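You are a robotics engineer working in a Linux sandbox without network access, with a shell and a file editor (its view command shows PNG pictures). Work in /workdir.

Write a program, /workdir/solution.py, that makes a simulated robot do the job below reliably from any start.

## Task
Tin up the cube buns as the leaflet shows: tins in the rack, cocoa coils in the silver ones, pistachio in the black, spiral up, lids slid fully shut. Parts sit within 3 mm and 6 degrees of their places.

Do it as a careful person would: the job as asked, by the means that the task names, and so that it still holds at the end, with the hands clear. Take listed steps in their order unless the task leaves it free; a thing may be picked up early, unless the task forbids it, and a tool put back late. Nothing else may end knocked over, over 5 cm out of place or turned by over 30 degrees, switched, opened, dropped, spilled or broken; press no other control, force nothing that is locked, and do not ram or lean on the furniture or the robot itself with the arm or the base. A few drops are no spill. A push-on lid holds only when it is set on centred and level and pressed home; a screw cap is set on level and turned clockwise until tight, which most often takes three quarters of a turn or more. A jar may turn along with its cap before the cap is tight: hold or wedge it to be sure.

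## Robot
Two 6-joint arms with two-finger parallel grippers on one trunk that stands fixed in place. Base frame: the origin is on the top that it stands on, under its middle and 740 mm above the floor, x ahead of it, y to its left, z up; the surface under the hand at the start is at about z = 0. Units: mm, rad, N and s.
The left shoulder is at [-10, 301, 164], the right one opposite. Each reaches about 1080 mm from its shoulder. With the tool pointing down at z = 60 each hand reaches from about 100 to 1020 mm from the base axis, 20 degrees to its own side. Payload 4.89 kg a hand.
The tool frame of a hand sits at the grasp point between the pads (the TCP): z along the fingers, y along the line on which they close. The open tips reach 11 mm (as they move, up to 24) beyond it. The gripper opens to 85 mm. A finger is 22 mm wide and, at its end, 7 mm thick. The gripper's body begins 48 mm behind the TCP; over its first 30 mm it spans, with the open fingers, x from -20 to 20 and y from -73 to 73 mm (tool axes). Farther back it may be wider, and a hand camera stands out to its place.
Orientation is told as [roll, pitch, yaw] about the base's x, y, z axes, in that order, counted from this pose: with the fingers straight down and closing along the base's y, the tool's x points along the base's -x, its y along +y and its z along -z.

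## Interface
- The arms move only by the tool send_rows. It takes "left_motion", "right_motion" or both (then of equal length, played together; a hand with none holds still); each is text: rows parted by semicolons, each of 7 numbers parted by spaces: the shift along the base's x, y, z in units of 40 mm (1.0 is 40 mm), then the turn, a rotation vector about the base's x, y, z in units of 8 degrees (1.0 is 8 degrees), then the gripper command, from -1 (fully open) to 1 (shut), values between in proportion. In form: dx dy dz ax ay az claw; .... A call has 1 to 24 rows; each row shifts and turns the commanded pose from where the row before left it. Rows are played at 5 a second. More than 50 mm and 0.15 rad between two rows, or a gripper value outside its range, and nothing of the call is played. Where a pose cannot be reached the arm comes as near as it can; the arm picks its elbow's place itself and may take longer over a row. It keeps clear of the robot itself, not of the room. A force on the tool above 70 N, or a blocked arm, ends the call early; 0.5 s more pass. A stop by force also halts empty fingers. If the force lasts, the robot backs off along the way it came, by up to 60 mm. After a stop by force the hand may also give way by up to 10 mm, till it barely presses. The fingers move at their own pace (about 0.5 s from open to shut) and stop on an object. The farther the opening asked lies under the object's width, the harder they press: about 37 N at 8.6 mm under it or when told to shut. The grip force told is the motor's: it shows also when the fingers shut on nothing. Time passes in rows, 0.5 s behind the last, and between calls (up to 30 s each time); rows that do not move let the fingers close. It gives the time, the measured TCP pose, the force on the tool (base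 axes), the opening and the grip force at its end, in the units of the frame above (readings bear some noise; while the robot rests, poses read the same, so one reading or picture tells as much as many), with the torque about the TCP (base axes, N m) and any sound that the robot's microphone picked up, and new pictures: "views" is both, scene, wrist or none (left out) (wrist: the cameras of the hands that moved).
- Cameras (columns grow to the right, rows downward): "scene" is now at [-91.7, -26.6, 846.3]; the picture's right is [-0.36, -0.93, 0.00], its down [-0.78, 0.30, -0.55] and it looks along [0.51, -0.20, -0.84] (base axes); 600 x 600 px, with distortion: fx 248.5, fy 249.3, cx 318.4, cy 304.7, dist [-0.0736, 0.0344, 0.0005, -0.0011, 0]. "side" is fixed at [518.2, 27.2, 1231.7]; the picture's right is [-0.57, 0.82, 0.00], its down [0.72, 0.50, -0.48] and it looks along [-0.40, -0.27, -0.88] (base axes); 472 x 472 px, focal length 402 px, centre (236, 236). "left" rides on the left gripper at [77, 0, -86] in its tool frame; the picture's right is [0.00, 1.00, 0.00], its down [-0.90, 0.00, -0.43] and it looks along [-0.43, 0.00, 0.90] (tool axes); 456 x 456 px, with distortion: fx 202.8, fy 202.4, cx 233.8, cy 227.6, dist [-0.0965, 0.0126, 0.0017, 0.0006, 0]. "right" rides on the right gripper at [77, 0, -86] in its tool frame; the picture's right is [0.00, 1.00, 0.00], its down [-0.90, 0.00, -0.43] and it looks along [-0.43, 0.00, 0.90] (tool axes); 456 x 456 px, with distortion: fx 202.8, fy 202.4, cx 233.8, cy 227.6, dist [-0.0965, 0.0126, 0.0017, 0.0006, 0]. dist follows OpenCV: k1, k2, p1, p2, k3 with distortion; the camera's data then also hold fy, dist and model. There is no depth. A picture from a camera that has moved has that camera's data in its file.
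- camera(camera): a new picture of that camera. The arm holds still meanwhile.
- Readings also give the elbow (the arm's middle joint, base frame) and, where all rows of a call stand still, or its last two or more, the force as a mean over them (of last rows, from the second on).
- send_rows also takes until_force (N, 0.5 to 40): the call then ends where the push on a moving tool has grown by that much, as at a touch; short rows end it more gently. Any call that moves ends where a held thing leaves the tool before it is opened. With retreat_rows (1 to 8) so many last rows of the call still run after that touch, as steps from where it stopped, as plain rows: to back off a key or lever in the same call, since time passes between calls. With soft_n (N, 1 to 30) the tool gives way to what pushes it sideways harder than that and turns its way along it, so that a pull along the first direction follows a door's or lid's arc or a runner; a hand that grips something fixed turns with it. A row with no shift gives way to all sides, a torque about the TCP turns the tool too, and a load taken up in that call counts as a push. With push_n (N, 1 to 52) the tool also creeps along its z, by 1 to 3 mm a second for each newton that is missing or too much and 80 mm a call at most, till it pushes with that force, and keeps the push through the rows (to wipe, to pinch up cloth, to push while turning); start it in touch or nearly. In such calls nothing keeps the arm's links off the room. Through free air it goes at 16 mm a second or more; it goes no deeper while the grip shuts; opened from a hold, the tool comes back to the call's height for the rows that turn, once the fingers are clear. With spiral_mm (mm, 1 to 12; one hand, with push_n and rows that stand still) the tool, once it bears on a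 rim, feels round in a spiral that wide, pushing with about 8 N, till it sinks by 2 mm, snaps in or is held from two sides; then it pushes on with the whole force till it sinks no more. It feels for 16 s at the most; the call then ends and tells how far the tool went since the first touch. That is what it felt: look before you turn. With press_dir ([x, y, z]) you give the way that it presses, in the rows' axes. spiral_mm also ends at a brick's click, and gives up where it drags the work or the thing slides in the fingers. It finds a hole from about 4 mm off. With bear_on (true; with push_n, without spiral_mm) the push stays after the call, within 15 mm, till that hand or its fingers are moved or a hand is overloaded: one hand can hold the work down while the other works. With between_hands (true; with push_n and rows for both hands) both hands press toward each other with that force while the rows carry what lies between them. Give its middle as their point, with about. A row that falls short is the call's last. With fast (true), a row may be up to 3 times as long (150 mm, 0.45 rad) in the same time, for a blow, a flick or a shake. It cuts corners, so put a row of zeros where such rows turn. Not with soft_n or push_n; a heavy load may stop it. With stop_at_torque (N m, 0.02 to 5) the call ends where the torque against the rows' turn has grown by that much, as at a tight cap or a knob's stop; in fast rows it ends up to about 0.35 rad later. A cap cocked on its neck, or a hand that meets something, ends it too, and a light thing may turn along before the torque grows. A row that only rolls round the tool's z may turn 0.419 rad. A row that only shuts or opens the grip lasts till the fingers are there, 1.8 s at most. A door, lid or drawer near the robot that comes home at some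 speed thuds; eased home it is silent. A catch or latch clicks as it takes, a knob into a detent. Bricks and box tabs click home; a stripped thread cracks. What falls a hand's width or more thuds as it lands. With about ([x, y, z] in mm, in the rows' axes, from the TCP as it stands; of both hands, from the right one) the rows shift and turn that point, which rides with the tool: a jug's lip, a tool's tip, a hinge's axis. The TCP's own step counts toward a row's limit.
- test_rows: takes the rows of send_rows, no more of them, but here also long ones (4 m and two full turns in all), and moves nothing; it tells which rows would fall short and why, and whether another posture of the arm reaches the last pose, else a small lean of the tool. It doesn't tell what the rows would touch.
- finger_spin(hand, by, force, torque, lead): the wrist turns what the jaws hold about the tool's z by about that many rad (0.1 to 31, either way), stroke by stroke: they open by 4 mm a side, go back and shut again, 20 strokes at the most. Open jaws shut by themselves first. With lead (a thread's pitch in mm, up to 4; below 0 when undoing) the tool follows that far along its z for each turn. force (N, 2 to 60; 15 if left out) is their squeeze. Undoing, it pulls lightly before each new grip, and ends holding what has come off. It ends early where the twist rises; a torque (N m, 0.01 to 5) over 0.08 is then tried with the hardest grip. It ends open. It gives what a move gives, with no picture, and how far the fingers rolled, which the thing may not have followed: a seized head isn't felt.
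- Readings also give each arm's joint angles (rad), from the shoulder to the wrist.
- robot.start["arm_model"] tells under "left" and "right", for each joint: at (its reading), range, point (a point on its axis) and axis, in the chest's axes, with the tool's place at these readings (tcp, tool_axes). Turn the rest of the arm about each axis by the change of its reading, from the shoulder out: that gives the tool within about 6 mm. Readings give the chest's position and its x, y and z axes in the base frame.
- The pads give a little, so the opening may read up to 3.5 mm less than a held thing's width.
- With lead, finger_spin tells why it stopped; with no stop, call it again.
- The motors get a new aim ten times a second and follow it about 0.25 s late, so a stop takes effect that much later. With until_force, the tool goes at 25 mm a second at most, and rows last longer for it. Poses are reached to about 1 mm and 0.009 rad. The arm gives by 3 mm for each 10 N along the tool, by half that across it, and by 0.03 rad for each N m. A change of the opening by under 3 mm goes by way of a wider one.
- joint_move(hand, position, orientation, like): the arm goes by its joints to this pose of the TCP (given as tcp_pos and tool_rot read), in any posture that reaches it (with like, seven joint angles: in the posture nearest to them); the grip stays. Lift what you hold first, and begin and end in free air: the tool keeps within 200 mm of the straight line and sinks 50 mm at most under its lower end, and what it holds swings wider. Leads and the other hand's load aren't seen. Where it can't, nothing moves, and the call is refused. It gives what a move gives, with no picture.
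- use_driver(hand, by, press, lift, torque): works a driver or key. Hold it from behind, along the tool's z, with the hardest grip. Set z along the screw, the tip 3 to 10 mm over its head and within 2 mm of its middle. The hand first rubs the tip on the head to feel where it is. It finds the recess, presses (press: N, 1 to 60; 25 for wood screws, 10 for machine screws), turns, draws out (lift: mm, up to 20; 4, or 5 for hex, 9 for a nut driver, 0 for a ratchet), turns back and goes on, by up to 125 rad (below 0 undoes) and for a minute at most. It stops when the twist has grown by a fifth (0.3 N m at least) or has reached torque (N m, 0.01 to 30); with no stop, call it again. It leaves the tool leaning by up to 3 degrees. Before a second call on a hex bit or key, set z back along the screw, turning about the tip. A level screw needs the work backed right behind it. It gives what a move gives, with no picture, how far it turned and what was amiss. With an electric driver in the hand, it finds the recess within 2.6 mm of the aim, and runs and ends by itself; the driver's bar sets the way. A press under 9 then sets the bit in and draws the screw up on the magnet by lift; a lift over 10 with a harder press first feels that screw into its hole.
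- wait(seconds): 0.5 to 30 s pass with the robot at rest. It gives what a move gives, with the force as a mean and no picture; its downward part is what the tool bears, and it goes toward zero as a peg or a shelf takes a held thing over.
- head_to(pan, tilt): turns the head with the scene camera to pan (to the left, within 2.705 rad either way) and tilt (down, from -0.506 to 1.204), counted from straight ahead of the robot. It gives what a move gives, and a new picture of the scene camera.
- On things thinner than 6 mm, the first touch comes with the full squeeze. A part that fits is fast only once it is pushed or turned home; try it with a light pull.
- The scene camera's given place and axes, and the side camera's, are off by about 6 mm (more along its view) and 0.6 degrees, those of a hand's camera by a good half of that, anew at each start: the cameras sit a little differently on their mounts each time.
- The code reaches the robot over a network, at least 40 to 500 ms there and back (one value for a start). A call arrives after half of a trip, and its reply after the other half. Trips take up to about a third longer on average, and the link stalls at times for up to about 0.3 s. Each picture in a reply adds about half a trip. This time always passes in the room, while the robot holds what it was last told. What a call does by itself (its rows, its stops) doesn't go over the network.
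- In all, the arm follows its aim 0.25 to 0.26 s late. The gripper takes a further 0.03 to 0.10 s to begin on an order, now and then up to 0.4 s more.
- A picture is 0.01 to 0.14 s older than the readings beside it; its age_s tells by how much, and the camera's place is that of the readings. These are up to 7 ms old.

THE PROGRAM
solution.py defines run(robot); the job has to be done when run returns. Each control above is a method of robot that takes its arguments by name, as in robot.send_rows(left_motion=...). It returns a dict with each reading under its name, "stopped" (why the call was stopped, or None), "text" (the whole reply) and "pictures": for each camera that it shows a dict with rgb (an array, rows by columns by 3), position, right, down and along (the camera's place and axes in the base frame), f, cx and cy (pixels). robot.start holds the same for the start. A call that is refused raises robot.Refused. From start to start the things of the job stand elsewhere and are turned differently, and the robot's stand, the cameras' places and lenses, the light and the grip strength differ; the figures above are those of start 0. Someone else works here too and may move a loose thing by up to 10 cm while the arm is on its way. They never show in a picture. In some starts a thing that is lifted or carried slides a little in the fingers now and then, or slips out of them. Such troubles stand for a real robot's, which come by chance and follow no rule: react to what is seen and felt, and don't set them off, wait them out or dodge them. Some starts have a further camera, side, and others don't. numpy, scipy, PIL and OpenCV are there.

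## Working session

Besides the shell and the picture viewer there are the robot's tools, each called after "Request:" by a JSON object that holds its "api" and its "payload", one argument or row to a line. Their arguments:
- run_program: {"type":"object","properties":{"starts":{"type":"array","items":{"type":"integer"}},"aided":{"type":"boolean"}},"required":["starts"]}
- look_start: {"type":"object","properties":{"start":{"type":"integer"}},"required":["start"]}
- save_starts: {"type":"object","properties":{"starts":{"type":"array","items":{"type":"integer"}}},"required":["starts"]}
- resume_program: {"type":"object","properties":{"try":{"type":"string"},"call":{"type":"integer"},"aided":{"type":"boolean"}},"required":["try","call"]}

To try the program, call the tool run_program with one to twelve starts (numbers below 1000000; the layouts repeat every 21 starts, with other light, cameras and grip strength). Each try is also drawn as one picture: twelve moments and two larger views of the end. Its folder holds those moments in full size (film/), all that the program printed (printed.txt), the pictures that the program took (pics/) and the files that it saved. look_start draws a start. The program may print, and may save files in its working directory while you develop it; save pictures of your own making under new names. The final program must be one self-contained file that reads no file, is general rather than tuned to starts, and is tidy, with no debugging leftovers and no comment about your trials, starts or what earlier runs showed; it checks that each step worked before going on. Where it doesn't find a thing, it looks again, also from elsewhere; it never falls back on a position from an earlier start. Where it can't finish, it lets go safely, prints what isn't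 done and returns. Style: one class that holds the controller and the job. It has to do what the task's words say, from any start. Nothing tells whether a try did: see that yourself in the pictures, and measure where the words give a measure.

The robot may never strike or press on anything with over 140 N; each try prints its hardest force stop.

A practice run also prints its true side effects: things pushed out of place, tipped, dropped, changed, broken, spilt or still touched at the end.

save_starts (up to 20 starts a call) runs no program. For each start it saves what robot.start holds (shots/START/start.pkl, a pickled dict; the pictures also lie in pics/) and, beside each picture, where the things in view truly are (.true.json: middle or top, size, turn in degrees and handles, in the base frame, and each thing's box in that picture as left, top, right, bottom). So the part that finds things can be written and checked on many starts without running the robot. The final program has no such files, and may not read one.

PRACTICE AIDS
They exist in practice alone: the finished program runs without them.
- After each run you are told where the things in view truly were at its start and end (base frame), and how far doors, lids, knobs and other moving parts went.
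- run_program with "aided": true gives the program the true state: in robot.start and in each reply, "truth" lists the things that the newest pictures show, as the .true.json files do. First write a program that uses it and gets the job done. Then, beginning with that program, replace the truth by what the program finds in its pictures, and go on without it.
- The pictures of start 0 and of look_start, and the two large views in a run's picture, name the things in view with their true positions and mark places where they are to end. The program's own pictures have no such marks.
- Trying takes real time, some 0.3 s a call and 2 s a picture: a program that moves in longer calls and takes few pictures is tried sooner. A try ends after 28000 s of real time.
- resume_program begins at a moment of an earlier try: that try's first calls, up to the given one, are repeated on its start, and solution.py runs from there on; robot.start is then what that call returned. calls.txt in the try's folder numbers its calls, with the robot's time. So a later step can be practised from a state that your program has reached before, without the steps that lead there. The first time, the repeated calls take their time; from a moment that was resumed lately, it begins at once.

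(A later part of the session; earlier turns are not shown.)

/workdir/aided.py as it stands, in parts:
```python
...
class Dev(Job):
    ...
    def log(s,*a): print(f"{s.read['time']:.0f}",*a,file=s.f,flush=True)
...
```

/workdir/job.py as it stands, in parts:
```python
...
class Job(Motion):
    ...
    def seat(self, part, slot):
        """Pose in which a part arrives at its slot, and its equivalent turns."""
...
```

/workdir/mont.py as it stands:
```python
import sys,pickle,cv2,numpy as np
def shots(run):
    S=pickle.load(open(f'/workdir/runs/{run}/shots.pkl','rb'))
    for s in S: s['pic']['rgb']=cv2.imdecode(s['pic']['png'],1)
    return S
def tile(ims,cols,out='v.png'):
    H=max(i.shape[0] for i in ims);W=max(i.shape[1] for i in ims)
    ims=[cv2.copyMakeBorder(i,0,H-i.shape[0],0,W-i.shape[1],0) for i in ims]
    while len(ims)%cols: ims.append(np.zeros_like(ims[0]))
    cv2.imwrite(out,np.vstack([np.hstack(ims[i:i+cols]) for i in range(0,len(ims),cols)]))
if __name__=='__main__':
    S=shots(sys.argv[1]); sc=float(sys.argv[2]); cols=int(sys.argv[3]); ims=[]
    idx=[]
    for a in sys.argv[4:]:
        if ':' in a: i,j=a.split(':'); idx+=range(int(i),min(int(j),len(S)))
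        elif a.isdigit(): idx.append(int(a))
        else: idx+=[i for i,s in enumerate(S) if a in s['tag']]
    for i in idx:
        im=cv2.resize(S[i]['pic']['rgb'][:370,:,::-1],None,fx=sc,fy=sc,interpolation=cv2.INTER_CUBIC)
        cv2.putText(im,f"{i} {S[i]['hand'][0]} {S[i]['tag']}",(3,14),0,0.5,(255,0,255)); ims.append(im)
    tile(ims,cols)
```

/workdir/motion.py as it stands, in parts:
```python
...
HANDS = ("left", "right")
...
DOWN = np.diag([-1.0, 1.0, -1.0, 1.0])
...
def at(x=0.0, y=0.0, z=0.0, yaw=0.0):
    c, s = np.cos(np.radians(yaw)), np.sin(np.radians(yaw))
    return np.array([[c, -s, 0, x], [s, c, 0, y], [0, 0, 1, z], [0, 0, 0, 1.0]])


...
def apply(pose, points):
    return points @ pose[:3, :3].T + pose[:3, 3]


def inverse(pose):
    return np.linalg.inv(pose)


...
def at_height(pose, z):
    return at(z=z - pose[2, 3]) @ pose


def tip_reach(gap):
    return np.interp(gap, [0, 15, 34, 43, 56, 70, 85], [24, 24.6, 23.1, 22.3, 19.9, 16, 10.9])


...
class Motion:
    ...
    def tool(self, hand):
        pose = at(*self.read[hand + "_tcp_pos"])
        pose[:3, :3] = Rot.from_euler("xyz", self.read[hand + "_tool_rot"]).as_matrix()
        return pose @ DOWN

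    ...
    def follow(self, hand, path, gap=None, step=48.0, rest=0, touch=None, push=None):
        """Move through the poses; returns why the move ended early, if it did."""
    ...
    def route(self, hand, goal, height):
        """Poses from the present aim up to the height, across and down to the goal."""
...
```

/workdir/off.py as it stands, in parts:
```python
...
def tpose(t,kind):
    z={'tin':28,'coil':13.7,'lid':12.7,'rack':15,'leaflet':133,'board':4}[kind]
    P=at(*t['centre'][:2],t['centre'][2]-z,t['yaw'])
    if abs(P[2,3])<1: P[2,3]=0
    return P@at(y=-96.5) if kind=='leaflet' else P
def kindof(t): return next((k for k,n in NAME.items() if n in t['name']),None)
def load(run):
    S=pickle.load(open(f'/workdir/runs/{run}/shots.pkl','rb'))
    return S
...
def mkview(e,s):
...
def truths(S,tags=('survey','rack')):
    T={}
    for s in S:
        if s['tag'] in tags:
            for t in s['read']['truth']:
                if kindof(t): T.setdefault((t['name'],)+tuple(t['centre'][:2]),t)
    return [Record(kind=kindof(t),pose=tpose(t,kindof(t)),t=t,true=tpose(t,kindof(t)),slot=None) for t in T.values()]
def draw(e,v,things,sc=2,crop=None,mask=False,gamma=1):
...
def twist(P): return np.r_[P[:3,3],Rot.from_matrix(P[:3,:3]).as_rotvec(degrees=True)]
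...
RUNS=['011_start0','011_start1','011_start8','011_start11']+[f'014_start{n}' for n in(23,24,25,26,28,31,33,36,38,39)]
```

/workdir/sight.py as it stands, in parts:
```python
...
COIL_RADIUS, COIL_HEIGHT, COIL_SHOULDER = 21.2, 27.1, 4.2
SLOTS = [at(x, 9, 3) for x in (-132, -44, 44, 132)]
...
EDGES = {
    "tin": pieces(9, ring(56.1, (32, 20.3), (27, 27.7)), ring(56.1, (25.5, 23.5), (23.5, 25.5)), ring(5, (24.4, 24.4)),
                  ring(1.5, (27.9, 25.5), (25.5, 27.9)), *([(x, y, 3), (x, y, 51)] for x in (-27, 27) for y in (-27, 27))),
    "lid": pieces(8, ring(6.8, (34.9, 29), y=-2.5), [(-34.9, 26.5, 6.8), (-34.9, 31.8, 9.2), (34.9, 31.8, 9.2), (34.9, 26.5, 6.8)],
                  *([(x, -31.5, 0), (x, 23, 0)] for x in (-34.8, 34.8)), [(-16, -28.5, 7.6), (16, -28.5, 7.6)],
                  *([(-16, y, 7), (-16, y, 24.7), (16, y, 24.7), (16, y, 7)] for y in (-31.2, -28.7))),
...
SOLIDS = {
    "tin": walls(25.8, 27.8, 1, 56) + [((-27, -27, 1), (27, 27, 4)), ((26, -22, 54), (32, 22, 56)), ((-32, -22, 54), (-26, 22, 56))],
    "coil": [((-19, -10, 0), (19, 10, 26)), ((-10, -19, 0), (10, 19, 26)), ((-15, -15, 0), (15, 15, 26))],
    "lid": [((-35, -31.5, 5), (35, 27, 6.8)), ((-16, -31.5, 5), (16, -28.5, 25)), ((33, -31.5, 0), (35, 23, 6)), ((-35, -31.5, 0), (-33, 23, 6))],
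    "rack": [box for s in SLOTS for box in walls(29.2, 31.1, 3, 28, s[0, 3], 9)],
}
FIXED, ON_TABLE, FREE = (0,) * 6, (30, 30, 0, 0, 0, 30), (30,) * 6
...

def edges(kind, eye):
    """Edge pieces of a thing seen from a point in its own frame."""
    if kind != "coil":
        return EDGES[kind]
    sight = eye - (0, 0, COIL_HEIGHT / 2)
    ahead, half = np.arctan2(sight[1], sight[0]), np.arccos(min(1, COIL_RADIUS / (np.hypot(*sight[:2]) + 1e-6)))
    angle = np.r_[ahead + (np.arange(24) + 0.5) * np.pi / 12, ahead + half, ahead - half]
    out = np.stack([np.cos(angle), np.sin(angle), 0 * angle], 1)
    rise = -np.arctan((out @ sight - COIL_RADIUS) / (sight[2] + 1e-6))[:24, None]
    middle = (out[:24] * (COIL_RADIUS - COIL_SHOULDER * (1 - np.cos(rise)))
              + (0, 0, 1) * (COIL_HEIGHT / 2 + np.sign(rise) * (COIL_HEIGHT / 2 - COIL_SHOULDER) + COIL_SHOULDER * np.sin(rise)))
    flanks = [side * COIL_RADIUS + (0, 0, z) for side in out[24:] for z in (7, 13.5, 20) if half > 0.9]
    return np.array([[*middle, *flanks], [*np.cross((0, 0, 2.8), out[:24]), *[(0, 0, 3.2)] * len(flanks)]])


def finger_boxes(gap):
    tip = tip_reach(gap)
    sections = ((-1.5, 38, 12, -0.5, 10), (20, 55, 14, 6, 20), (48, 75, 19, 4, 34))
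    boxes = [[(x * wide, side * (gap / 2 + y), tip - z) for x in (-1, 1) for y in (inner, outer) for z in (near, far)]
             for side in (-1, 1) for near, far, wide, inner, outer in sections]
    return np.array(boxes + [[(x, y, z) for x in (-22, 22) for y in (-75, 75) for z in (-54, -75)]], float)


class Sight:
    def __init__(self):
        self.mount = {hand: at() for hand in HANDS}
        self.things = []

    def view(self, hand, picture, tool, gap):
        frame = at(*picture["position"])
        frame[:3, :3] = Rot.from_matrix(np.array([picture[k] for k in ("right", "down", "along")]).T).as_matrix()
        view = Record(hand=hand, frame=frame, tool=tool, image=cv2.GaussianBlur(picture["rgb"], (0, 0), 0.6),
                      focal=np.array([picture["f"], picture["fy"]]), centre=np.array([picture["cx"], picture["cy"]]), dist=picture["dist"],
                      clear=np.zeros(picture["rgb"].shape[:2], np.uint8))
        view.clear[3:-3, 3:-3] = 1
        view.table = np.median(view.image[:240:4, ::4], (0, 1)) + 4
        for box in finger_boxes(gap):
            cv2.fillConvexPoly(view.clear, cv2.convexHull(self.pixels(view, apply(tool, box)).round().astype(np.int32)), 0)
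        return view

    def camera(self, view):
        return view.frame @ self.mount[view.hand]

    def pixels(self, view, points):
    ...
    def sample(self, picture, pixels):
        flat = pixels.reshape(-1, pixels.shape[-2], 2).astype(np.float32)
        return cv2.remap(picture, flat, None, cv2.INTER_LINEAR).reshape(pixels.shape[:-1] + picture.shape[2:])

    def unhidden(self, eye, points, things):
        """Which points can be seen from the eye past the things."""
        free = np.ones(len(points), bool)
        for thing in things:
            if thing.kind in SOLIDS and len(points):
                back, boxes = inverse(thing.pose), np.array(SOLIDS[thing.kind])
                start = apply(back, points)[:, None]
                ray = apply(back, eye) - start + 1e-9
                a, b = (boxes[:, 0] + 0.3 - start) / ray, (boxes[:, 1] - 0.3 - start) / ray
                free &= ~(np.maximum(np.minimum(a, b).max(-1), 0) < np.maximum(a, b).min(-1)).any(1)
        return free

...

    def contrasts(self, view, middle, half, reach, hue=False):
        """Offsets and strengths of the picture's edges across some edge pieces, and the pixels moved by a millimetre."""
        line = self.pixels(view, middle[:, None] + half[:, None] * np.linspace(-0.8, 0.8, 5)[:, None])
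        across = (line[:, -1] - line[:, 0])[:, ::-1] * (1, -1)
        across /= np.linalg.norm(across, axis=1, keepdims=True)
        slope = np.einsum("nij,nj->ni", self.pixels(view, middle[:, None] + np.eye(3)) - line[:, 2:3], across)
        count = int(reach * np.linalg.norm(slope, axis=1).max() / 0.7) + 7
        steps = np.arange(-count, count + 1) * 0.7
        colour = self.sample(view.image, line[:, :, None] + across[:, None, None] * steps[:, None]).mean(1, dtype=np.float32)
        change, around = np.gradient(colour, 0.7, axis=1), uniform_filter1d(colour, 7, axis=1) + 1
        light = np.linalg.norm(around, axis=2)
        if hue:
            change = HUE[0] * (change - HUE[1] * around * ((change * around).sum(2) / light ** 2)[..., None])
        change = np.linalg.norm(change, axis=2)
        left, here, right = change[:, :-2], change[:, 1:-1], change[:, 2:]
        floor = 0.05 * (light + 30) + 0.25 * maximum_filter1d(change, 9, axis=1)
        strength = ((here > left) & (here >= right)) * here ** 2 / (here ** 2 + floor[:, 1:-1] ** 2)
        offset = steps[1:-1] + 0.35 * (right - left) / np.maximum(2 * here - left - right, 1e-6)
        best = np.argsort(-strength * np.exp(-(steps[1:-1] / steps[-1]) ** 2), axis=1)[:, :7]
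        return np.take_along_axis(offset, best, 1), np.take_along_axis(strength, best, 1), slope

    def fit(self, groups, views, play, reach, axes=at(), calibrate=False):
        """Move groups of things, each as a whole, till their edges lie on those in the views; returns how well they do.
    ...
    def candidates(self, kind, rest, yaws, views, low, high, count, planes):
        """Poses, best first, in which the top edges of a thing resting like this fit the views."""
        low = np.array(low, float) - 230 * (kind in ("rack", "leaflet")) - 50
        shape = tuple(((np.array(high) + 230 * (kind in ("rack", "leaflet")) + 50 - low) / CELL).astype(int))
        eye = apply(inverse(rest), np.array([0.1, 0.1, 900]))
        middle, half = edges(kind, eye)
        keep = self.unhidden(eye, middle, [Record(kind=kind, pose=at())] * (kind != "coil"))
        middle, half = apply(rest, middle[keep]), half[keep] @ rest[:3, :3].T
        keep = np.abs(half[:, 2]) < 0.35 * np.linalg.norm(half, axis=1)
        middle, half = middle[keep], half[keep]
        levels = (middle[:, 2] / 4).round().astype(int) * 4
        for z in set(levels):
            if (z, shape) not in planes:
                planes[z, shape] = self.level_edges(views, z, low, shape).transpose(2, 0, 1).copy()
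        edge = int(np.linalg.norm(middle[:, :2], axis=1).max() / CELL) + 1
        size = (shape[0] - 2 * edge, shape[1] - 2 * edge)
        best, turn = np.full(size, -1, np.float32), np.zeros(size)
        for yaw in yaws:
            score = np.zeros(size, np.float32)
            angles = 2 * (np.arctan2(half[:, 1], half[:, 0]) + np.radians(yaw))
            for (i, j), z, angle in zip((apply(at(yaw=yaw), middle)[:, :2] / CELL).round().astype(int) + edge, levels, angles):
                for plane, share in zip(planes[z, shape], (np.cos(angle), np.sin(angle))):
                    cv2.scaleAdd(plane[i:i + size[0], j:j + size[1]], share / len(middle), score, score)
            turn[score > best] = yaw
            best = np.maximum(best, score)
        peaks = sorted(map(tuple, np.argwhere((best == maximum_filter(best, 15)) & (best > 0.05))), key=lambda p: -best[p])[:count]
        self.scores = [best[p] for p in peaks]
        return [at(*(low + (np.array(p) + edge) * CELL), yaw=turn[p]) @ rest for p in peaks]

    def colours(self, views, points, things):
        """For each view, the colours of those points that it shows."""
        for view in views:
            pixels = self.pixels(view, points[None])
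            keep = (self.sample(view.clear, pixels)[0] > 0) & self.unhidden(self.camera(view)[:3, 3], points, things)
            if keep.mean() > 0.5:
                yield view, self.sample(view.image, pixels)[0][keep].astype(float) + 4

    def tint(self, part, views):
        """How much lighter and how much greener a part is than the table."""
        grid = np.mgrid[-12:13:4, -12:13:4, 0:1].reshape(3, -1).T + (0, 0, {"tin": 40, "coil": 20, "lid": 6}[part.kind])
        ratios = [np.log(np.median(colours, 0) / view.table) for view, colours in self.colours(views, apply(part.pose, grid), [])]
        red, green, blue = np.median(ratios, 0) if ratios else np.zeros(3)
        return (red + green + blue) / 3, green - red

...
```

```bash
cd /workdir; cat > solution.py <<'E'
import sys; sys.path.insert(0,'/workdir')
from motion import *
np.set_printoptions(suppress=True,precision=1,linewidth=170)
def run(robot):
    m=Motion(robot); f=open('log.txt','w')
    for h in HANDS: m.follow(h,[at_height(m.aim[h],350)])
    h='left'; m.follow('right',m.route('right',at(200,-750,330)@DOWN,330)); m.follow(h,m.route(h,at(330,200,320)@DOWN,320))
    def send(d,n=1,rest=0,**k):
        a=m.tool(h)
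        rows=[' '.join(map(str,[*(np.array(d)/n/40),0,0,0,-1]))]*n+['0 0 0 0 0 0 -1']*rest
        m.read=robot.send_rows(left_motion=';'.join(rows),**k); b=m.tool(h)
        print(np.array(d),n,rest,k,'moved-asked',(b-a)[:3,3]-d,'rot',Rot.from_matrix(b[:3,:3]@a[:3,:3].T).as_rotvec(degrees=True)*10,'pos',b[:3,3],m.read['stopped'],file=f)
    def wait():
        a=m.tool(h); m.read=robot.wait(seconds=1); print('   wait',(m.tool(h)-a)[:3,3],file=f)
    for d,n in(([0,90,0],2),([0,-90,0],2),([0,90,0],2),([0,-90,0],2)): send(d,n); wait()
    for d,n in(([0,90,0],8),([0,-90,0],8),([0,90,0],8),([0,-90,0],8)): send(d,n); wait()
    for i in range(4): send([0,0,0])
    for s in(0.5,1,2,4,8,16,32):
        for d in([s,0,0],[0,s,0],[-s,0,0],[0,-s,0]): send(d)
    for s in(2,30):
        for d in([s,0,0],[0,s,0],[-s,0,0],[0,-s,0]): send(d,until_force=6)
    for d in([30,0,0],[0,30,0],[-30,0,0],[0,-30,0]): send(d,6,3)
E
```

```text
(no output)
```

Request:
{"api": "run_program", "payload": {
  "starts": [30]
}}

```text
start 30: the program ran to its end; ended at 86 s after 64 calls; force stops 0; side effects: none; picture: runs/015_start30/film.png
truly, at the start (base frame, mm): tin rack middle [270.0, 14.0, 15.0], turned -90.0 degrees; cube tin middle [251.0, 328.0, 28.0], turned -25.0 degrees; cocoa dough coil middle [392.0, 128.0, 22.0], turned 134.0 degrees; sliding lid middle [200.0, -249.0, 13.0], turned 176.0 degrees; cube tin middle [140.0, 238.0, 28.0], turned 173.0 degrees; pistachio dough coil middle [104.0, 71.0, 14.0], turned -20.0 degrees; sliding lid middle [246.0, -350.0, 13.0], turned -118.0 degrees; cube tin middle [357.0, 404.0, 28.0], turned 12.0 degrees; cocoa dough coil middle [534.0, 403.0, 14.0], turned -101.0 degrees; sliding lid middle [408.0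, -340.0, 13.0], turned 143.0 degrees; cube tin middle [423.0, 306.0, 28.0], turned 66.0 degrees; pistachio dough coil middle [90.0, -35.0, 14.0], turned 42.0 degrees; sliding lid middle [414.0, -148.0, 13.0], turned -43.0 degrees; pastry board middle [396.0, 77.0, 4.0], turned -90.0 degrees; leaflet middle [608.0, 139.0, 133.0], turned -87.0 degrees; brownie pack middle [146.0, -685.0, 9.0], turned -4.0 degrees
truly, at the end (base frame, mm): tin rack middle [270.0, 14.0, 15.0], turned -90.0 degrees; cube tin middle [251.0, 328.0, 28.0], turned -25.0 degrees; cocoa dough coil middle [392.0, 128.0, 22.0], turned 134.0 degrees; sliding lid middle [200.0, -249.0, 13.0], turned 176.0 degrees; cube tin middle [140.0, 238.0, 28.0], turned 173.0 degrees; pistachio dough coil middle [104.0, 71.0, 14.0], turned -20.0 degrees; sliding lid middle [246.0, -350.0, 13.0], turned -118.0 degrees; cube tin middle [357.0, 404.0, 28.0], turned 12.0 degrees; cocoa dough coil middle [534.0, 403.0, 14.0], turned -101.0 degrees; sliding lid middle [408.0, -340.0, 13.0], turned 143.0 degrees; cube tin middle [423.0, 306.0, 28.0], turned 66.0 degrees; pistachio dough coil middle [90.0, -35.0, 14.0], turned 42.0 degrees; sliding lid middle [414.0, -148.0, 13.0], turned -43.0 degrees; brownie pack middle [146.0, -685.0, 9.0], turned -4.0 degrees; pastry board middle [396.0, 77.0, 4.0], turned -90.0 degrees; leaflet middle [608.0, 139.0, 133.0], turned -87.0 degrees
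```

```bash
cd /workdir; cat runs/015_start30/log.txt
```

```text
[ 0 90  0] 2 0 {} moved-asked [ 0.5 -0.1  0.6] rot [-0.  -0.   1.1] pos [328.4 288.4 321. ] None
   wait [ 0.2 -0.3  0.2]
[  0 -90   0] 2 0 {} moved-asked [-1.  -0.5  0.5] rot [ 2.9 -0.   0. ] pos [327.6 197.6 321.7] None
   wait [0.3 0.3 0.2]
[ 0 90  0] 2 0 {} moved-asked [ 1.5 -0.3 -0.9] rot [-4.  0. -0.] pos [329.4 287.6 321. ] None
   wait [ 0.1 -0.3  0.2]
[  0 -90   0] 2 0 {} moved-asked [-0.3 -0.7 -1.5] rot [ 2.9 -0.   0. ] pos [329.2 196.6 319.7] None
   wait [-0.5  0.5  0.1]
[ 0 90  0] 8 0 {} moved-asked [ 0.5  2.  -0.2] rot [-1.1  0.  -0. ] pos [329.2 289.1 319.6] None
   wait [ 0.1 -0.2  0.1]
[  0 -90   0] 8 0 {} moved-asked [ 0.5  1.2 -0.7] rot [ 1.1 -0.   0. ] pos [329.8 200.1 319. ] None
   wait [ 0.2  0.2 -0.2]
[ 0 90  0] 8 0 {} moved-asked [ 0.2 -0.9  0.5] rot [-1.1  0.  -0. ] pos [330.2 289.4 319.3] None
   wait [ 0.1 -0.1  0. ]
[  0 -90   0] 8 0 {} moved-asked [-0.2 -0.1  0.3] rot [ 1.1 -0.   0. ] pos [330.1 199.2 319.6] None
   wait [-0.2  0.3 -0.1]
[0 0 0] 1 0 {} moved-asked [0. 0. 0.] rot [0. 0. 0.] pos [329.9 199.5 319.5] None
[0 0 0] 1 0 {} moved-asked [0. 0. 0.] rot [0. 0. 0.] pos [329.9 199.5 319.5] None
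[0 0 0] 1 0 {} moved-asked [0. 0. 0.] rot [0. 0. 0.] pos [329.9 199.5 319.5] None
[0 0 0] 1 0 {} moved-asked [0. 0. 0.] rot [0. 0. 0.] pos [329.9 199.5 319.5] None
[0.5 0.  0. ] 1 0 {} moved-asked [-0.5  0.   0. ] rot [0. 0. 0.] pos [329.9 199.5 319.5] None
[0.  0.5 0. ] 1 0 {} moved-asked [ 0.  -0.5  0. ] rot [0. 0. 0.] pos [329.9 199.5 319.5] None
[-0.5  0.   0. ] 1 0 {} moved-asked [-0.4  0.3  1.4] rot [0. 0. 0.] pos [329.  199.8 320.9] None
[ 0.  -0.5  0. ] 1 0 {} moved-asked [ 0.2  0.3 -1. ] rot [0. 0. 0.] pos [329.2 199.6 319.9] None
[1 0 0] 1 0 {} moved-asked [ 0.6 -0.3  0.2] rot [0. 0. 0.] pos [330.8 199.3 320.1] None
[0 1 0] 1 0 {} moved-asked [ 0.   0.2 -0.1] rot [0. 0. 0.] pos [330.8 200.5 320. ] None
[-1  0  0] 1 0 {} moved-asked [-0.6  1.2  0. ] rot [0. 0. 0.] pos [329.2 201.7 320. ] None
[ 0 -1  0] 1 0 {} moved-asked [ 0.9 -0.8 -0.3] rot [0. 0. 0.] pos [330.1 199.9 319.7] None
[2 0 0] 1 0 {} moved-asked [-0.6  1.   0. ] rot [0. 0. 0.] pos [331.5 200.9 319.7] None
[0 2 0] 1 0 {} moved-asked [ 0.1 -1.   1. ] rot [0. 0. 0.] pos [331.6 201.9 320.7] None
[-2  0  0] 1 0 {} moved-asked [-0.3  0.2 -0.8] rot [0. 0. 0.] pos [329.3 202.1 319.9] None
[ 0 -2  0] 1 0 {} moved-asked [-0.4  0.1  0. ] rot [0. 0. 0.] pos [328.9 200.2 319.9] None
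[4 0 0] 1 0 {} moved-asked [0.8 1.4 0. ] rot [-1.1  0.  -0. ] pos [333.7 201.6 319.9] None
[0 4 0] 1 0 {} moved-asked [-0.7 -1.2 -1. ] rot [0. 0. 0.] pos [333.  204.4 318.9] None
[-4  0  0] 1 0 {} moved-asked [ 0.6 -0.2 -0.1] rot [ 1.1 -0.   0. ] pos [329.6 204.2 318.8] None
[ 0 -4  0] 1 0 {} moved-asked [-0.8  0.4  0.9] rot [0. 0. 0.] pos [328.8 200.6 319.7] None
[8 0 0] 1 0 {} moved-asked [-0.2 -0.5  0. ] rot [0. 0. 0.] pos [336.6 200.1 319.7] None
[0 8 0] 1 0 {} moved-asked [ 0.3 -0.2 -0.1] rot [-1.1  0.  -0. ] pos [336.9 207.9 319.6] None
[-8  0  0] 1 0 {} moved-asked [ 0.1  1.  -0.2] rot [ 1.1 -0.   0. ] pos [329.  208.9 319.4] None
[ 0 -8  0] 1 0 {} moved-asked [-0.3  0.4  0.7] rot [0. 0. 0.] pos [328.7 201.3 320.1] None
[16  0  0] 1 0 {} moved-asked [ 0.  -0.3  1.2] rot [ 0.   1.1 -0. ] pos [344.7 201.  321.3] None
[ 0 16  0] 1 0 {} moved-asked [ 0.6 -0.9  0. ] rot [-1.2 -1.1 -1.1] pos [345.3 216.1 321.3] None
[-16   0   0] 1 0 {} moved-asked [ 0.   0.5 -0.2] rot [ 1.1 -1.2  1.1] pos [329.3 216.6 321.1] None
[  0 -16   0] 1 0 {} moved-asked [-1.6 -0.3  0.2] rot [1.1 1.1 0. ] pos [327.7 200.3 321.3] None
[32  0  0] 1 0 {} moved-asked [ 1.9 -0.9  1.9] rot [-1.1  2.3 -0.6] pos [361.6 199.4 323.2] None
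[ 0 32  0] 1 0 {} moved-asked [ 2.  -1.3 -1.8] rot [-1.7 -2.3  0.6] pos [363.6 230.1 321.4] None
[-32   0   0] 1 0 {} moved-asked [-1.9  2.  -0.2] rot [ 1.7 -1.7 -1.1] pos [329.7 232.1 321.2] None
[  0 -32   0] 1 0 {} moved-asked [-1.8  0.3  0.3] rot [1.7 1.7 1.2] pos [327.9 200.4 321.5] None
[2 0 0] 1 0 {'until_force': 6} moved-asked [ 1.1 -0.1  0. ] rot [-1.7  0.  -0.6] pos [331.  200.3 321.5] None
[0 2 0] 1 0 {'until_force': 6} moved-asked [ 0.4 -0.1 -0.1] rot [-1.1  0.  -0. ] pos [331.4 202.2 321.4] None
[-2  0  0] 1 0 {'until_force': 6} moved-asked [ 0.9  0.1 -1.1] rot [ 1.1 -0.   0. ] pos [330.3 202.3 320.3] None
[ 0 -2  0] 1 0 {'until_force': 6} moved-asked [-0.4  0.   0.1] rot [0. 0. 0.] pos [329.9 200.3 320.4] None
[30  0  0] 1 0 {'until_force': 6} moved-asked [-1.7  0.3  1.2] rot [0. 0. 0.] pos [358.2 200.6 321.6] None
[ 0 30  0] 1 0 {'until_force': 6} moved-asked [-1.3  0.1 -1.9] rot [-1.1  0.  -0. ] pos [356.9 230.7 319.7] None
[-30   0   0] 1 0 {'until_force': 6} moved-asked [ 1.5 -1.6  0.4] rot [ 1.1 -0.   0. ] pos [328.4 229.1 320.1] None
[  0 -30   0] 1 0 {'until_force': 6} moved-asked [0.3 1.1 0. ] rot [0. 0. 0.] pos [328.7 200.2 320.1] None
[30  0  0] 6 3 {} moved-asked [ 1.  -0.4  0.3] rot [0. 0. 0.] pos [359.7 199.8 320.4] None
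[ 0 30  0] 6 3 {} moved-asked [-0.3 -0.2 -0.4] rot [0. 0. 0.] pos [359.4 229.6 320. ] None
[-30   0   0] 6 3 {} moved-asked [ 0.1  0.6 -0.6] rot [0. 0. 0.] pos [329.5 230.2 319.4] None
[  0 -30   0] 6 3 {} moved-asked [ 0.4 -0.7  1.7] rot [0. 0. 0.] pos [329.9 199.5 321.1] None
```

```bash
cd /workdir; python - <<'E'
s=open('sight.py').read()
a=s.index('def edges(kind, eye):'); b=s.index('class Sight:')
s=s[:a]+'''def edges(kind, eye):
    """Edge pieces of a thing seen from a point in its own frame."""
    if kind != "coil":
        return EDGES[kind]
    up, core = np.array([0, 0, 1.0]), COIL_RADIUS - COIL_SHOULDER
    ahead, half = np.arctan2(eye[1], eye[0]), np.arccos(min(1, COIL_RADIUS / (np.hypot(*eye[:2]) + 1e-6)))
    angle = ahead + np.r_[(np.arange(24) + 0.5) * np.pi / 12, half, -half]
    *shoulder, left, right = np.stack([np.cos(angle), np.sin(angle), 0 * angle], 1)
    found = [(out * COIL_RADIUS + up * z, up * 3.2) for out in (left, right) for z in (7, 13.5, 20) if half > 0.9]
    for sign, z in ((-1, COIL_SHOULDER), (1, COIL_HEIGHT - COIL_SHOULDER)):
        out = np.array(shoulder)
        rise = -np.arctan((out @ eye - COIL_RADIUS) / (eye[2] - z + 1e-6))[:, None]
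        middle = out * (core + COIL_SHOULDER * np.cos(rise)) + up * (z + COIL_SHOULDER * np.sin(rise))
        keep = sign * rise[:, 0] > 0
        found += zip(middle[keep], out[keep, ::-1][:, [1, 2, 0]] * (-2.7, 2.7, 0))
    return np.array(found).transpose(1, 0, 2)


def finger_boxes(gap):
    tip = tip_reach(gap)
    sections = ((-1, 38, 11.5, 0.5, 9), (20, 55, 13, 6, 19), (48, 75, 19, 4, 34))
    return [((-22, -75, -75), (22, 75, -54))] + [
        np.sort([(-wide, side * (gap / 2 + inner), tip - far), (wide, side * (gap / 2 + outer), tip - near)], axis=0)
        for side in (-1, 1) for near, far, wide, inner, outer in sections]


def corners(box):
    return np.array(np.meshgrid(*np.transpose(box))).reshape(3, -1).T.astype(float)


'''+s[b:]
s=s.replace("""        for box in finger_boxes(gap):
            cv2.fillConvexPoly(view.clear, cv2.convexHull(self.pixels(view, apply(tool, box)).round().astype(np.int32)), 0)
""","""        view.frame_mask, view.fingers = view.clear.copy(), finger_boxes(gap)
        for box in view.fingers:
            cv2.fillConvexPoly(view.clear, cv2.convexHull(self.pixels(view, apply(tool, corners(box))).round().astype(np.int32)), 0)
""")
a=s.index('    def unhidden('); b=s.index('    def contrasts(')
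s=s[:a]+'''    def unhidden(self, eye, points, solids):
        """Which points can be seen from the eye past some boxes, given as pairs of a pose and a list."""
        free = np.ones(len(points), bool)
        for pose, boxes in solids:
            if len(boxes):
                back, boxes = inverse(pose), np.array(boxes)
                start = apply(back, points)[:, None]
                ray = apply(back, eye) - start + 1e-9
                a, b = (boxes[:, 0] + 0.3 - start) / ray, (boxes[:, 1] - 0.3 - start) / ray
                free &= ~(np.maximum(np.minimum(a, b).max(-1), 0) < np.minimum(np.maximum(a, b).min(-1), 1)).any(1)
        return free

    def shows(self, view, points, thing):
        """Which of a thing's points a view shows."""
        near = [t for t in self.things if t is not thing and t.kind in SOLIDS
                and np.linalg.norm(t.pose[:2, 3] - thing.pose[:2, 3]) < (220 if "rack" in (t.kind, thing.kind) else 110)]
        solids = [(t.pose, SOLIDS.get(t.kind, ())) for t in near + [thing] * (thing.kind != "coil")] + [(view.tool, view.fingers)]
        keep = self.sample(view.frame_mask, self.pixels(view, points[None]))[0] > 0
        if keep.any():
            keep[keep] = self.unhidden(self.camera(view)[:3, 3], points[keep], solids)
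        return keep

    def visible(self, thing, view):
        """The edge pieces of a thing that a view shows, in the base frame."""
        middle, half = edges(thing.kind, apply(inverse(thing.pose), self.camera(view)[:3, 3]))
        middle, half = apply(thing.pose, middle), half @ thing.pose[:3, :3].T
        length = np.linalg.norm(self.pixels(view, middle + half) - self.pixels(view, middle - half), axis=1)
        keep = self.shows(view, middle, thing) & (length > 1.5)
        return middle[keep], half[keep]

'''+s[b:]
s=s.replace("""[Record(kind=kind, pose=at())] * (kind != "coil"))""","""[(at(), SOLIDS.get(kind, ()))] * (kind != "coil"))""")
s=s.replace("self.unhidden(self.camera(view)[:3, 3], points, things)","True")
s=s.replace("view.clear[3:-3, 3:-3] = 1","view.clear[5:-5, 5:-5] = 1")
s=s.replace("keep = np.abs(half[:, 2]) < 0.35 * np.linalg.norm(half, axis=1)","keep = (np.abs(half[:, 2]) < 0.5 * np.linalg.norm(half, axis=1)) & (middle[:, 2] < 150)")
open('sight.py','w').write(s)
E
python t8.py | grep -v "^01.*\(coil\|lid\)" | cut -c1-150
cat > t9.py <<'E'
from off import *
CAL=pickle.load(open('cal.pkl','rb')); ims=[]
for run in sys.argv[1:] or RUNS:
    S=load(run); e=Sight(); e.mount=CAL[run]; V=[mkview(e,s) for s in S if s['tag'] in('survey',)]
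    T=truths(S); t0=time.time(); L=[t for t in T if t.kind=='leaflet']
    P=e.candidates('leaflet',at(),np.arange(-110,-70,1),V,(380,-1000),(640,1000),14,{}); out=''
    for p,sc in zip(P,e.scores):
        th=Record(kind='leaflet',pose=p); W=[v for v in V if abs(v.frame[1,3]-p[1,3])<500]
        q=e.fit([[th]],W,ON_TABLE,16)[0]; d=twist(inverse(L[0].true)@th.pose)[[0,1,5]]
        out+=f" [{sc:.2f} {q:.2f} {d}]" if abs(d).max()<30 else f" {sc:.2f}/{q:.2f}@{th.pose[0,3]:.0f},{th.pose[1,3]:.0f}"
    print(run,len(L),out,round(time.time()-t0,1))
E
python t9.py
```

```text
011_start0 30 ('tin', 56, 'lift', 's') q 0.23 0.34 [ 2.58  0.67 -0.2 ] [ 0.78  0.38 73.58] ry 7.9 tilt 8.0 0
011_start1 49 ('tin', 56, 'held', 'b') q 0.55 0.55 [ 0.27  0.24 -2.15] [ 0.67 -0.49 -2.13] ry -0.3 tilt 0.1 0
011_start11 33 ('tin', 56, 'lift', 'b') q 0.27 0.40 [-5.89  0.11 -1.27] [-5.04 -0.22 -1.32] ry -0.3 tilt 0.3 0
011_start11 34 ('tin', 56, 'held', 'b') q 0.29 0.43 [-5.63  0.3  -1.32] [-5.57 -0.42 -0.62] ry -0.4 tilt 0.3 0
014_start23 46 ('tin', 56, 'held', 'b') q 0.40 0.54 [0.81 0.21 6.55] [ 1.35 -0.08  6.35] ry -0.3 tilt 0.1 0
014_start24 55 ('tin', 56, 'held', 'b') q 0.45 0.45 [1.27 0.46 3.08] [ 0.62 -0.06  3.9 ] ry -0.3 tilt 0.2 0
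014_start26 54 ('tin', 2, 'held', 's') q 0.50 0.50 [-0.28 -0.21  3.93] [-0.28 -0.62  4.82] ry 0.0 tilt 0.2 0
014_start28 40 ('tin', 56, 'lift', 'b') q 0.40 0.40 [-3.01  0.52  1.07] [-2.79  0.03  1.81] ry -0.3 tilt 0.1 0
014_start28 41 ('tin', 56, 'held', 'b') q 0.44 0.44 [-3.08  0.35  1.14] [-2.53  0.08  1.46] ry -0.5 tilt 0.6 0
014_start31 49 ('tin', 56, 'held', 's') q 0.48 0.48 [-1.37 -0.06 -1.33] [-1.55  1.15 -1.07] ry -0.3 tilt 0.1 0
014_start33 31 ('tin', 56, 'held', 'b') q 0.48 0.48 [0.57 0.46 1.32] [1.03 0.22 1.99] ry -0.4 tilt 0.4 0
014_start36 37 ('tin', 56, 'held', 'b') q 0.44 0.44 [2.14 0.21 1.18] [ 2.56 -0.57  1.37] ry -0.8 tilt 0.9 0
014_start36 46 ('tin', 2, 'lift', 'b') q 0.43 0.43 [-1.95  0.98 -1.83] [-2.59  0.51 -0.38] ry -0.6 tilt 0.4 0
014_start36 47 ('tin', 2, 'held', 'b') q 0.46 0.46 [-2.06  0.96 -1.86] [-2.21  0.02 -0.55] ry -0.7 tilt 0.8 0
014_start38 35 ('tin', 56, 'lift', 'b') q 0.43 0.43 [-1.3   0.33  1.86] [-0.43 -0.11  2.02] ry -0.4 tilt 0.3 0
014_start38 36 ('tin', 56, 'held', 'b') q 0.41 0.41 [-1.09  0.35  1.93] [-1.55 -0.45  2.09] ry -0.4 tilt 0.4 0
014_start39 30 ('tin', 56, 'lift', 'b') q 0.43 0.43 [-1.01  0.15  0.78] [-0.34 -0.52  1.92] ry -0.2 tilt 0.4 0
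('coil', 42, 'held', 'c') 14 [ 0.54 -0.93 -0.02  0.58 -1.72] [0.03 0.45 0.31 0.48 1.28] 0.5
('coil', 42, 'held', 'p') 14 [ 0.48 -0.    0.21 -0.66 -0.8 ] [0.04 0.73 0.48 1.08 2.68] 0.38
('coil', 42, 'lift', 'c') 16 [ 0.57 -0.79  0.26  0.8  -2.18] [0.05 0.54 0.38 0.36 1.97] 0.48
('coil', 42, 'lift', 'p') 14 [ 0.5  -0.47  0.16 -0.28 -0.77] [0.04 0.44 0.37 0.42 1.63] 0.39
('lid', 3, 'held', '') 29 [ 0.47 -0.21  0.24 -0.97 -0.49] [0.03 0.5  0.43 0.57 0.99] 0.42
('lid', 3, 'lift', '') 32 [ 0.44 -0.61  0.76 -6.01 -0.28] [ 0.1   1.11  1.75 21.47  0.6 ] 0.15
('lid', 70, 'held', '') 4 [ 0.54  0.1   0.56 -0.63 -0.37] [0.05 0.16 0.22 0.49 0.72] 0.49
('lid', 70, 'lift', '') 6 [ 0.53 -0.56  0.55 -0.56  0.08] [0.04 0.55 0.43 0.32 0.69] 0.49
('tin', 2, 'held', 'b') 4 [ 0.44 -0.18  0.65 -0.43 -0.33] [0.02 0.3  0.33 0.56 0.26] 0.43
('tin', 2, 'held', 's') 2 [ 0.51  0.03  0.37 -1.27 -0.1 ] [0.01 0.02 0.04 0.39 0.13] 0.5
('tin', 2, 'lift', 'b') 4 [ 0.44  0.14  0.5  -0.42 -0.36] [0.02 0.36 0.16 0.67 0.25] 0.41
('tin', 2, 'lift', 's') 2 [ 0.46 -0.33  0.4  -0.41  0.11] [0.01 0.02 0.59 0.73 0.26] 0.45
('tin', 56, 'held', 'b') 44 [ 0.46 -0.23  0.43 -0.44 -0.19] [0.05 0.37 0.28 0.38 0.28] 0.35
('tin', 56, 'held', 's') 2 [ 0.55  0.29 -0.42 -0.75  0.14] [0.07 0.1  0.78 0.48 0.46] 0.48
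('tin', 56, 'lift', 'b') 42 [ 0.46 -0.11  0.24 -0.37 -0.25] [0.05 0.44 0.32 0.45 0.33] 0.36
('tin', 56, 'lift', 's') 5 [  0.44   0.47   0.65 -15.15   1.51] [ 0.06  0.76  0.39 29.32  3.23] 0.34
011_start0 2  [0.67 0.51 [ 0.36  3.91 -0.02]] 0.66/0.47@532,-127 0.50/0.16@335,-182 0.50/0.16@335,-148 0.50/0.16@335,-211 0.50/0.17@335,-89 0.49/0.18@335,-108 0.49/0.16@304,-70 0.48/0.17@303,-83 0.48/0.21@417,-112 0.47/0.20@417,-120 0.47/0.15@300,2 0.47/0.19@417,-145 0.46/0.17@417,-220 1.7
011_start1 1  [0.69 0.48 [-0.29  2.69 -0.43]] 0.62/0.46@531,869 0.53/0.17@335,2 0.53/0.17@335,-20 0.53/0.18@334,42 0.52/0.17@298,37 0.52/0.19@335,-84 0.51/0.17@298,50 0.51/0.12@297,72 0.50/0.53@537,-1021 0.49/0.31@537,-920 0.49/0.38@537,-980 0.49/0.13@297,96 0.49/0.53@537,-1020 1.7
011_start8 2  [0.70 0.49 [-1.04  3.07 -0.06]] 0.63/0.43@486,-281 0.42/0.17@432,-280 0.42/0.16@430,-296 0.42/0.18@422,-369 0.41/0.18@420,-407 0.41/0.18@423,-358 0.40/0.15@344,-357 0.40/0.16@346,-298 0.39/0.16@346,-293 0.37/0.18@491,-492 0.37/0.15@340,-383 0.32/0.11@301,27 0.31/0.11@302,-648 1.6
011_start11 1  [0.70 0.49 [ 0.95  3.17 -0.02]] 0.67/0.49@532,869 0.59/0.31@532,797 0.55/0.14@298,45 0.54/0.19@366,124 0.54/0.20@295,60 0.54/0.17@353,18 0.54/0.17@351,-8 0.53/0.18@357,55 0.53/0.16@298,81 0.52/0.18@359,72 0.48/0.19@438,39 0.48/0.18@438,33 0.48/0.18@434,1 1.6
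014_start23 2  [0.71 0.51 [ 0.7   3.77 -0.06]] 0.70/0.47@505,-167 0.54/0.17@297,-193 0.53/0.18@353,-153 0.53/0.14@356,-173 0.53/0.21@294,-161 0.53/0.17@348,-98 0.53/0.17@346,-88 0.53/0.18@352,-140 0.53/0.16@360,-212 0.52/0.15@296,-139 0.51/0.15@296,-219 0.50/0.16@298,-116 0.42/0.16@293,-303 1.6
014_start24 1  0.64/0.49@531,869 [0.63 0.47 [ 0.17  2.18 -0.02]] 0.51/0.20@335,25 0.50/0.21@299,38 0.50/0.18@299,100 0.50/0.17@300,66 0.49/0.18@335,-3 0.48/0.17@299,107 0.48/0.52@537,-1021 0.48/0.38@537,-989 0.48/0.33@537,-923 0.48/0.38@537,-1005 0.47/0.16@304,27 0.47/0.24@468,175 1.5
014_start25 1  [0.65 0.46 [-0.59  2.6  -0.03]] 0.64/0.50@531,771 0.50/0.14@293,-1 0.49/0.23@292,-27 0.48/0.20@292,-94 0.47/0.21@292,-42 0.46/0.18@353,34 0.46/0.18@352,5 0.45/0.18@354,46 0.44/0.14@294,66 0.44/0.18@345,-94 0.44/0.18@350,-13 0.44/0.16@346,-73 0.44/0.17@348,-43 2.0
014_start26 1  0.65/0.49@532,771 [0.64 0.46 [0.3  2.81 0.24]] 0.51/0.20@372,-101 0.46/0.17@293,-27 0.46/0.17@295,-51 0.46/0.22@292,-70 0.46/0.15@298,-6 0.44/0.18@361,0 0.43/0.18@364,-27 0.43/0.21@437,48 0.42/0.14@293,-158 0.41/0.20@454,-97 0.41/0.19@450,-62 0.41/0.19@292,-193 2.1
014_start28 1  [0.65 0.46 [-0.49  2.8   0.22]] [0.65 0.46 [-0.5   2.8   0.22]] 0.62/0.45@532,870 0.61/0.30@513,106 0.60/0.45@532,870 0.57/0.21@419,108 0.57/0.25@510,158 0.57/0.27@522,-17 0.54/0.25@532,797 0.52/0.19@418,44 0.51/0.20@417,35 0.51/0.19@417,-1 0.48/0.16@298,6 0.48/0.14@294,69 1.5
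014_start31 1  [0.64 0.49 [0.51 3.02 0.54]] 0.62/0.51@532,920 0.59/0.51@532,919 0.59/0.21@373,200 0.58/0.20@374,180 0.57/0.36@531,887 0.56/0.20@377,146 0.56/0.58@537,-971 0.56/0.44@537,-954 0.55/0.39@537,-928 0.53/0.20@379,125 0.53/0.20@385,73 0.45/0.27@531,774 0.42/0.23@453,202 1.2
014_start33 2  0.61/0.40@509,-195 [0.58 0.37 [0.23 2.95 0.05]] 0.52/0.27@489,-62 0.50/0.22@494,-96 0.43/0.19@477,16 0.42/0.15@426,-162 0.41/0.12@358,-290 0.41/0.16@439,-283 0.40/0.13@343,-176 0.40/0.12@352,-243 0.40/0.12@351,-237 0.40/0.16@432,-230 0.40/0.20@288,-106 0.40/0.20@288,-154 1.7
014_start36 1  [0.68 0.49 [-0.84  3.17 -0.37]] 0.62/0.45@531,870 0.57/0.19@298,81 0.56/0.23@297,29 0.56/0.23@297,69 0.51/0.18@440,104 0.47/0.56@537,-1020 0.47/0.37@537,-957 0.47/0.40@537,-993 0.47/0.19@362,109 0.47/0.42@537,-1004 0.46/0.19@431,16 0.46/0.20@437,69 0.46/0.18@364,152 1.3
014_start38 1  [0.73 0.49 [ 0.13  2.65 -0.03]] 0.64/0.48@531,870 0.56/0.18@360,-12 0.55/0.16@363,5 0.55/0.17@363,18 0.55/0.20@373,108 0.55/0.17@367,52 0.55/0.16@370,77 0.52/0.22@307,1 0.52/0.16@309,53 0.52/0.15@309,31 0.48/0.30@537,-949 0.48/0.39@537,-995 0.48/0.39@537,-1005 1.4
014_start39 1  [0.68 0.46 [1.49 2.68 0.44]] 0.61/0.44@532,919 0.57/0.31@532,880 0.54/0.28@505,130 0.51/0.45@537,-970 0.50/0.29@537,-921 0.50/0.45@537,-970 0.45/0.19@417,164 0.42/0.15@337,142 0.42/0.15@338,109 0.42/0.16@336,178 0.41/0.19@419,119 0.41/0.19@419,91 0.41/0.15@339,66 1.3
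```

```bash
cd /workdir; cat > t10.py <<'E'
from off import *
CAL=pickle.load(open('cal.pkl','rb')); R={}
fl=np.array([(x,y,56.2) for x in(-29,29) for y in np.arange(-18,19,4.)])
wall=np.array([p for a in(-18,-6,6,18) for z in(10,22,34,46) for p in((a,28.2,z),(a,-28.2,z),(28.2,a,z),(-28.2,a,z))])
ins=np.array([(x,y,55.) for x in np.arange(-22,23,5.5) for y in np.arange(-22,23,5.5)])
for run in RUNS:
    S=load(run); e=Sight(); e.mount=CAL[run]; V=[mkview(e,s) for s in S if s['tag'] in('survey','hover tin')]
    T=[t for t in truths(S) if t.kind=='tin']; e.things=T
    for t in T:
        W=sorted([v for v in V if v.tag=='survey'],key=lambda v:np.linalg.norm(v.frame[:2,3]-t.pose[:2,3]))[:6]; t.l=e.tint(t,W)[0]; t.W=W
    for i,t in enumerate(sorted(T,key=lambda t:t.l)):
        H=[v for v in V if v.tag!='survey' and np.linalg.norm(v.tool[:2,3]-t.pose[:2,3])<5]
        for tag,W in[('survey',t.W)]+[('single',[v]) for v in t.W]+[('hover',[v]) for v in H]:
            f=[]
            for P in(fl,wall,ins):
                P=apply(t.pose,P); c=[]
                for v in W:
                    k=e.shows(v,P,t)
                    if k.sum()>3: c+=list(np.log((e.sample(v.image,e.pixels(v,P[k][None]))[0]+4.)/v.table))
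                c=np.array(c) if c else np.full((1,3),np.nan)
                f+=[np.median(c.mean(1)),np.percentile(c.mean(1),80),np.median(c[:,0])]
            R.setdefault((tag,i//2),[]).append(f)
for k in sorted(R):
    a=np.array(R[k]); print(k,len(a),'max' if k[1]==0 else 'min',np.nanmax(a,0) if k[1]==0 else np.nanmin(a,0),'med',np.nanmedian(a,0))
E
python t10.py
```

```text
('hover', 0) 29 max [-0.16  0.23 -0.06 -0.14 -0.06 -0.18 -0.07  0.05  0.  ] med [-1.09 -0.76 -1.29 -1.54 -1.34 -1.5  -2.39 -1.43 -2.6 ]
('hover', 1) 25 min [-0.32 -0.11 -0.48 -1.44 -1.25 -1.35 -0.91 -0.3  -0.93] med [ 0.26  0.5   0.03 -0.66 -0.54 -0.56 -0.59  0.12 -0.74]
('single', 0) 168 max [-0.01  0.07 -0.2  -0.24 -0.18 -0.29 -0.45 -0.15 -0.55] med [-0.82 -0.74 -0.94 -1.5  -1.07 -1.46 -2.09 -1.29 -2.2 ]
('single', 1) 168 min [-0.13 -0.1  -0.23 -1.02 -0.87 -0.98 -1.02 -0.86 -1.05] med [ 0.35  0.43  0.1  -0.48 -0.34 -0.42 -0.48  0.33 -0.58]
('survey', 0) 28 max [-0.28 -0.07 -0.48 -1.05 -0.41 -1.01 -1.51 -0.52 -1.67] med [-0.84 -0.39 -0.91 -1.46 -0.99 -1.45 -2.09 -1.06 -2.17]
('survey', 1) 28 min [ 0.15  0.26 -0.02 -0.67 -0.41 -0.59 -0.71 -0.16 -0.8 ] med [ 0.41  0.49  0.12 -0.49 -0.28 -0.44 -0.53  0.35 -0.62]
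```

```bash
cd /workdir; cat > t11.py <<'E'
from off import *
CAL=pickle.load(open('cal.pkl','rb')); R={}; ims=[]
for run in RUNS:
    S=load(run); e=Sight(); e.mount=CAL[run]
    for i,s in enumerate(S):
        if s['tag'] not in('after tin','after lid'): continue
        kind=s['tag'][6:]; W=[mkview(e,s)]
        if i+1<len(S) and S[i+1]['tag']=='over lid': W.append(mkview(e,S[i+1]))
        e.things=[Record(kind=kindof(t),pose=tpose(t,kindof(t)),t=t) for t in W[0].truth if kindof(t) in('tin','lid','rack')]
        rack=[t for t in e.things if t.kind=='rack'][0]; rack.pose[2,3]=0; seat=rack.pose@SLOTS[s['plan'].slot]@at(z=51*(kind=='lid'))
        th=min([t for t in e.things if t.kind==kind],key=lambda t:np.linalg.norm((t.pose-seat)[:3,3])); true=th.pose.copy()
        seated=[t for t in e.things if t.kind!='rack' and t is not th and abs(apply(inverse(rack.pose),t.pose[:3,3])[1]-9)<4]
        for t in seated: t.pose[2,3]=3 if t.kind=='tin' else 54
        r0=rack.pose.copy(); qr=e.fit([[rack]],W,ON_TABLE,3)[0]; dr=twist(inverse(r0)@rack.pose)[[0,1,5]]
        th.pose=seat.copy(); q=e.fit([[th]],W,(3,3,2,3,3,3),3)[0]
        d=twist(inverse(seat)@th.pose); d[:3]=(inverse(seat)@th.pose)[:3,3]-(inverse(seat)@true)[:3,3]
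        R.setdefault(kind,[]).append([q,*d,qr,*dr])
        if abs(d[:3]).max()>1.5 or abs(d[3:]).max()>2 or q<.36:
            print(run,i,kind,len(W),round(q,2),d,(inverse(seat)@true)[:3,3],th.t['tilt']); ims+=[draw(e,v,[th],3,crop=55) for v in W]
for k in R: a=np.array(R[k]); print(k,len(a),np.median(a,0),a.std(0),a[:,[0,7]].min(0))
tile(ims[:24],6)
E
python t11.py
```

```text
011_start0 97 lid 2 0.34 [-3.32 -0.19  1.19  0.7   1.05 -1.2 ] [0.2  2.23 2.3 ] 5
011_start8 88 lid 2 0.4 [ 0.57 -0.3   1.55 -3.29 -0.1   0.45] [-2.01 -3.31  0.3 ] 0
011_start8 103 lid 2 0.37 [-0.56 -3.71 -1.82 -3.02 -0.7   1.64] [0.13 5.88 4.3 ] 0
014_start25 99 lid 2 0.47 [-0.71 -0.8   0.13  2.74  0.56  0.3 ] [0.  2.  0.3] 0
014_start33 111 lid 2 0.18 [ 1.87 35.7   0.16 -0.34 -1.34 -1.33] [ -0.48 -36.76  -0.7 ] 6
tin 52 [ 0.54  0.16  0.15  0.25  0.4  -0.2  -0.04  0.59 -0.26 -0.01 -0.09] [0.06 0.56 0.51 0.35 0.33 0.46 0.32 0.07 0.53 0.46 0.24] [0.42 0.37]
lid 35 [ 0.49 -0.2  -0.31 -0.11  0.26 -0.06  0.09  0.55 -0.   -0.02  0.03] [0.08 0.83 6.06 0.55 1.02 0.47 0.47 0.06 0.81 0.41 0.24] [0.18 0.41]
```

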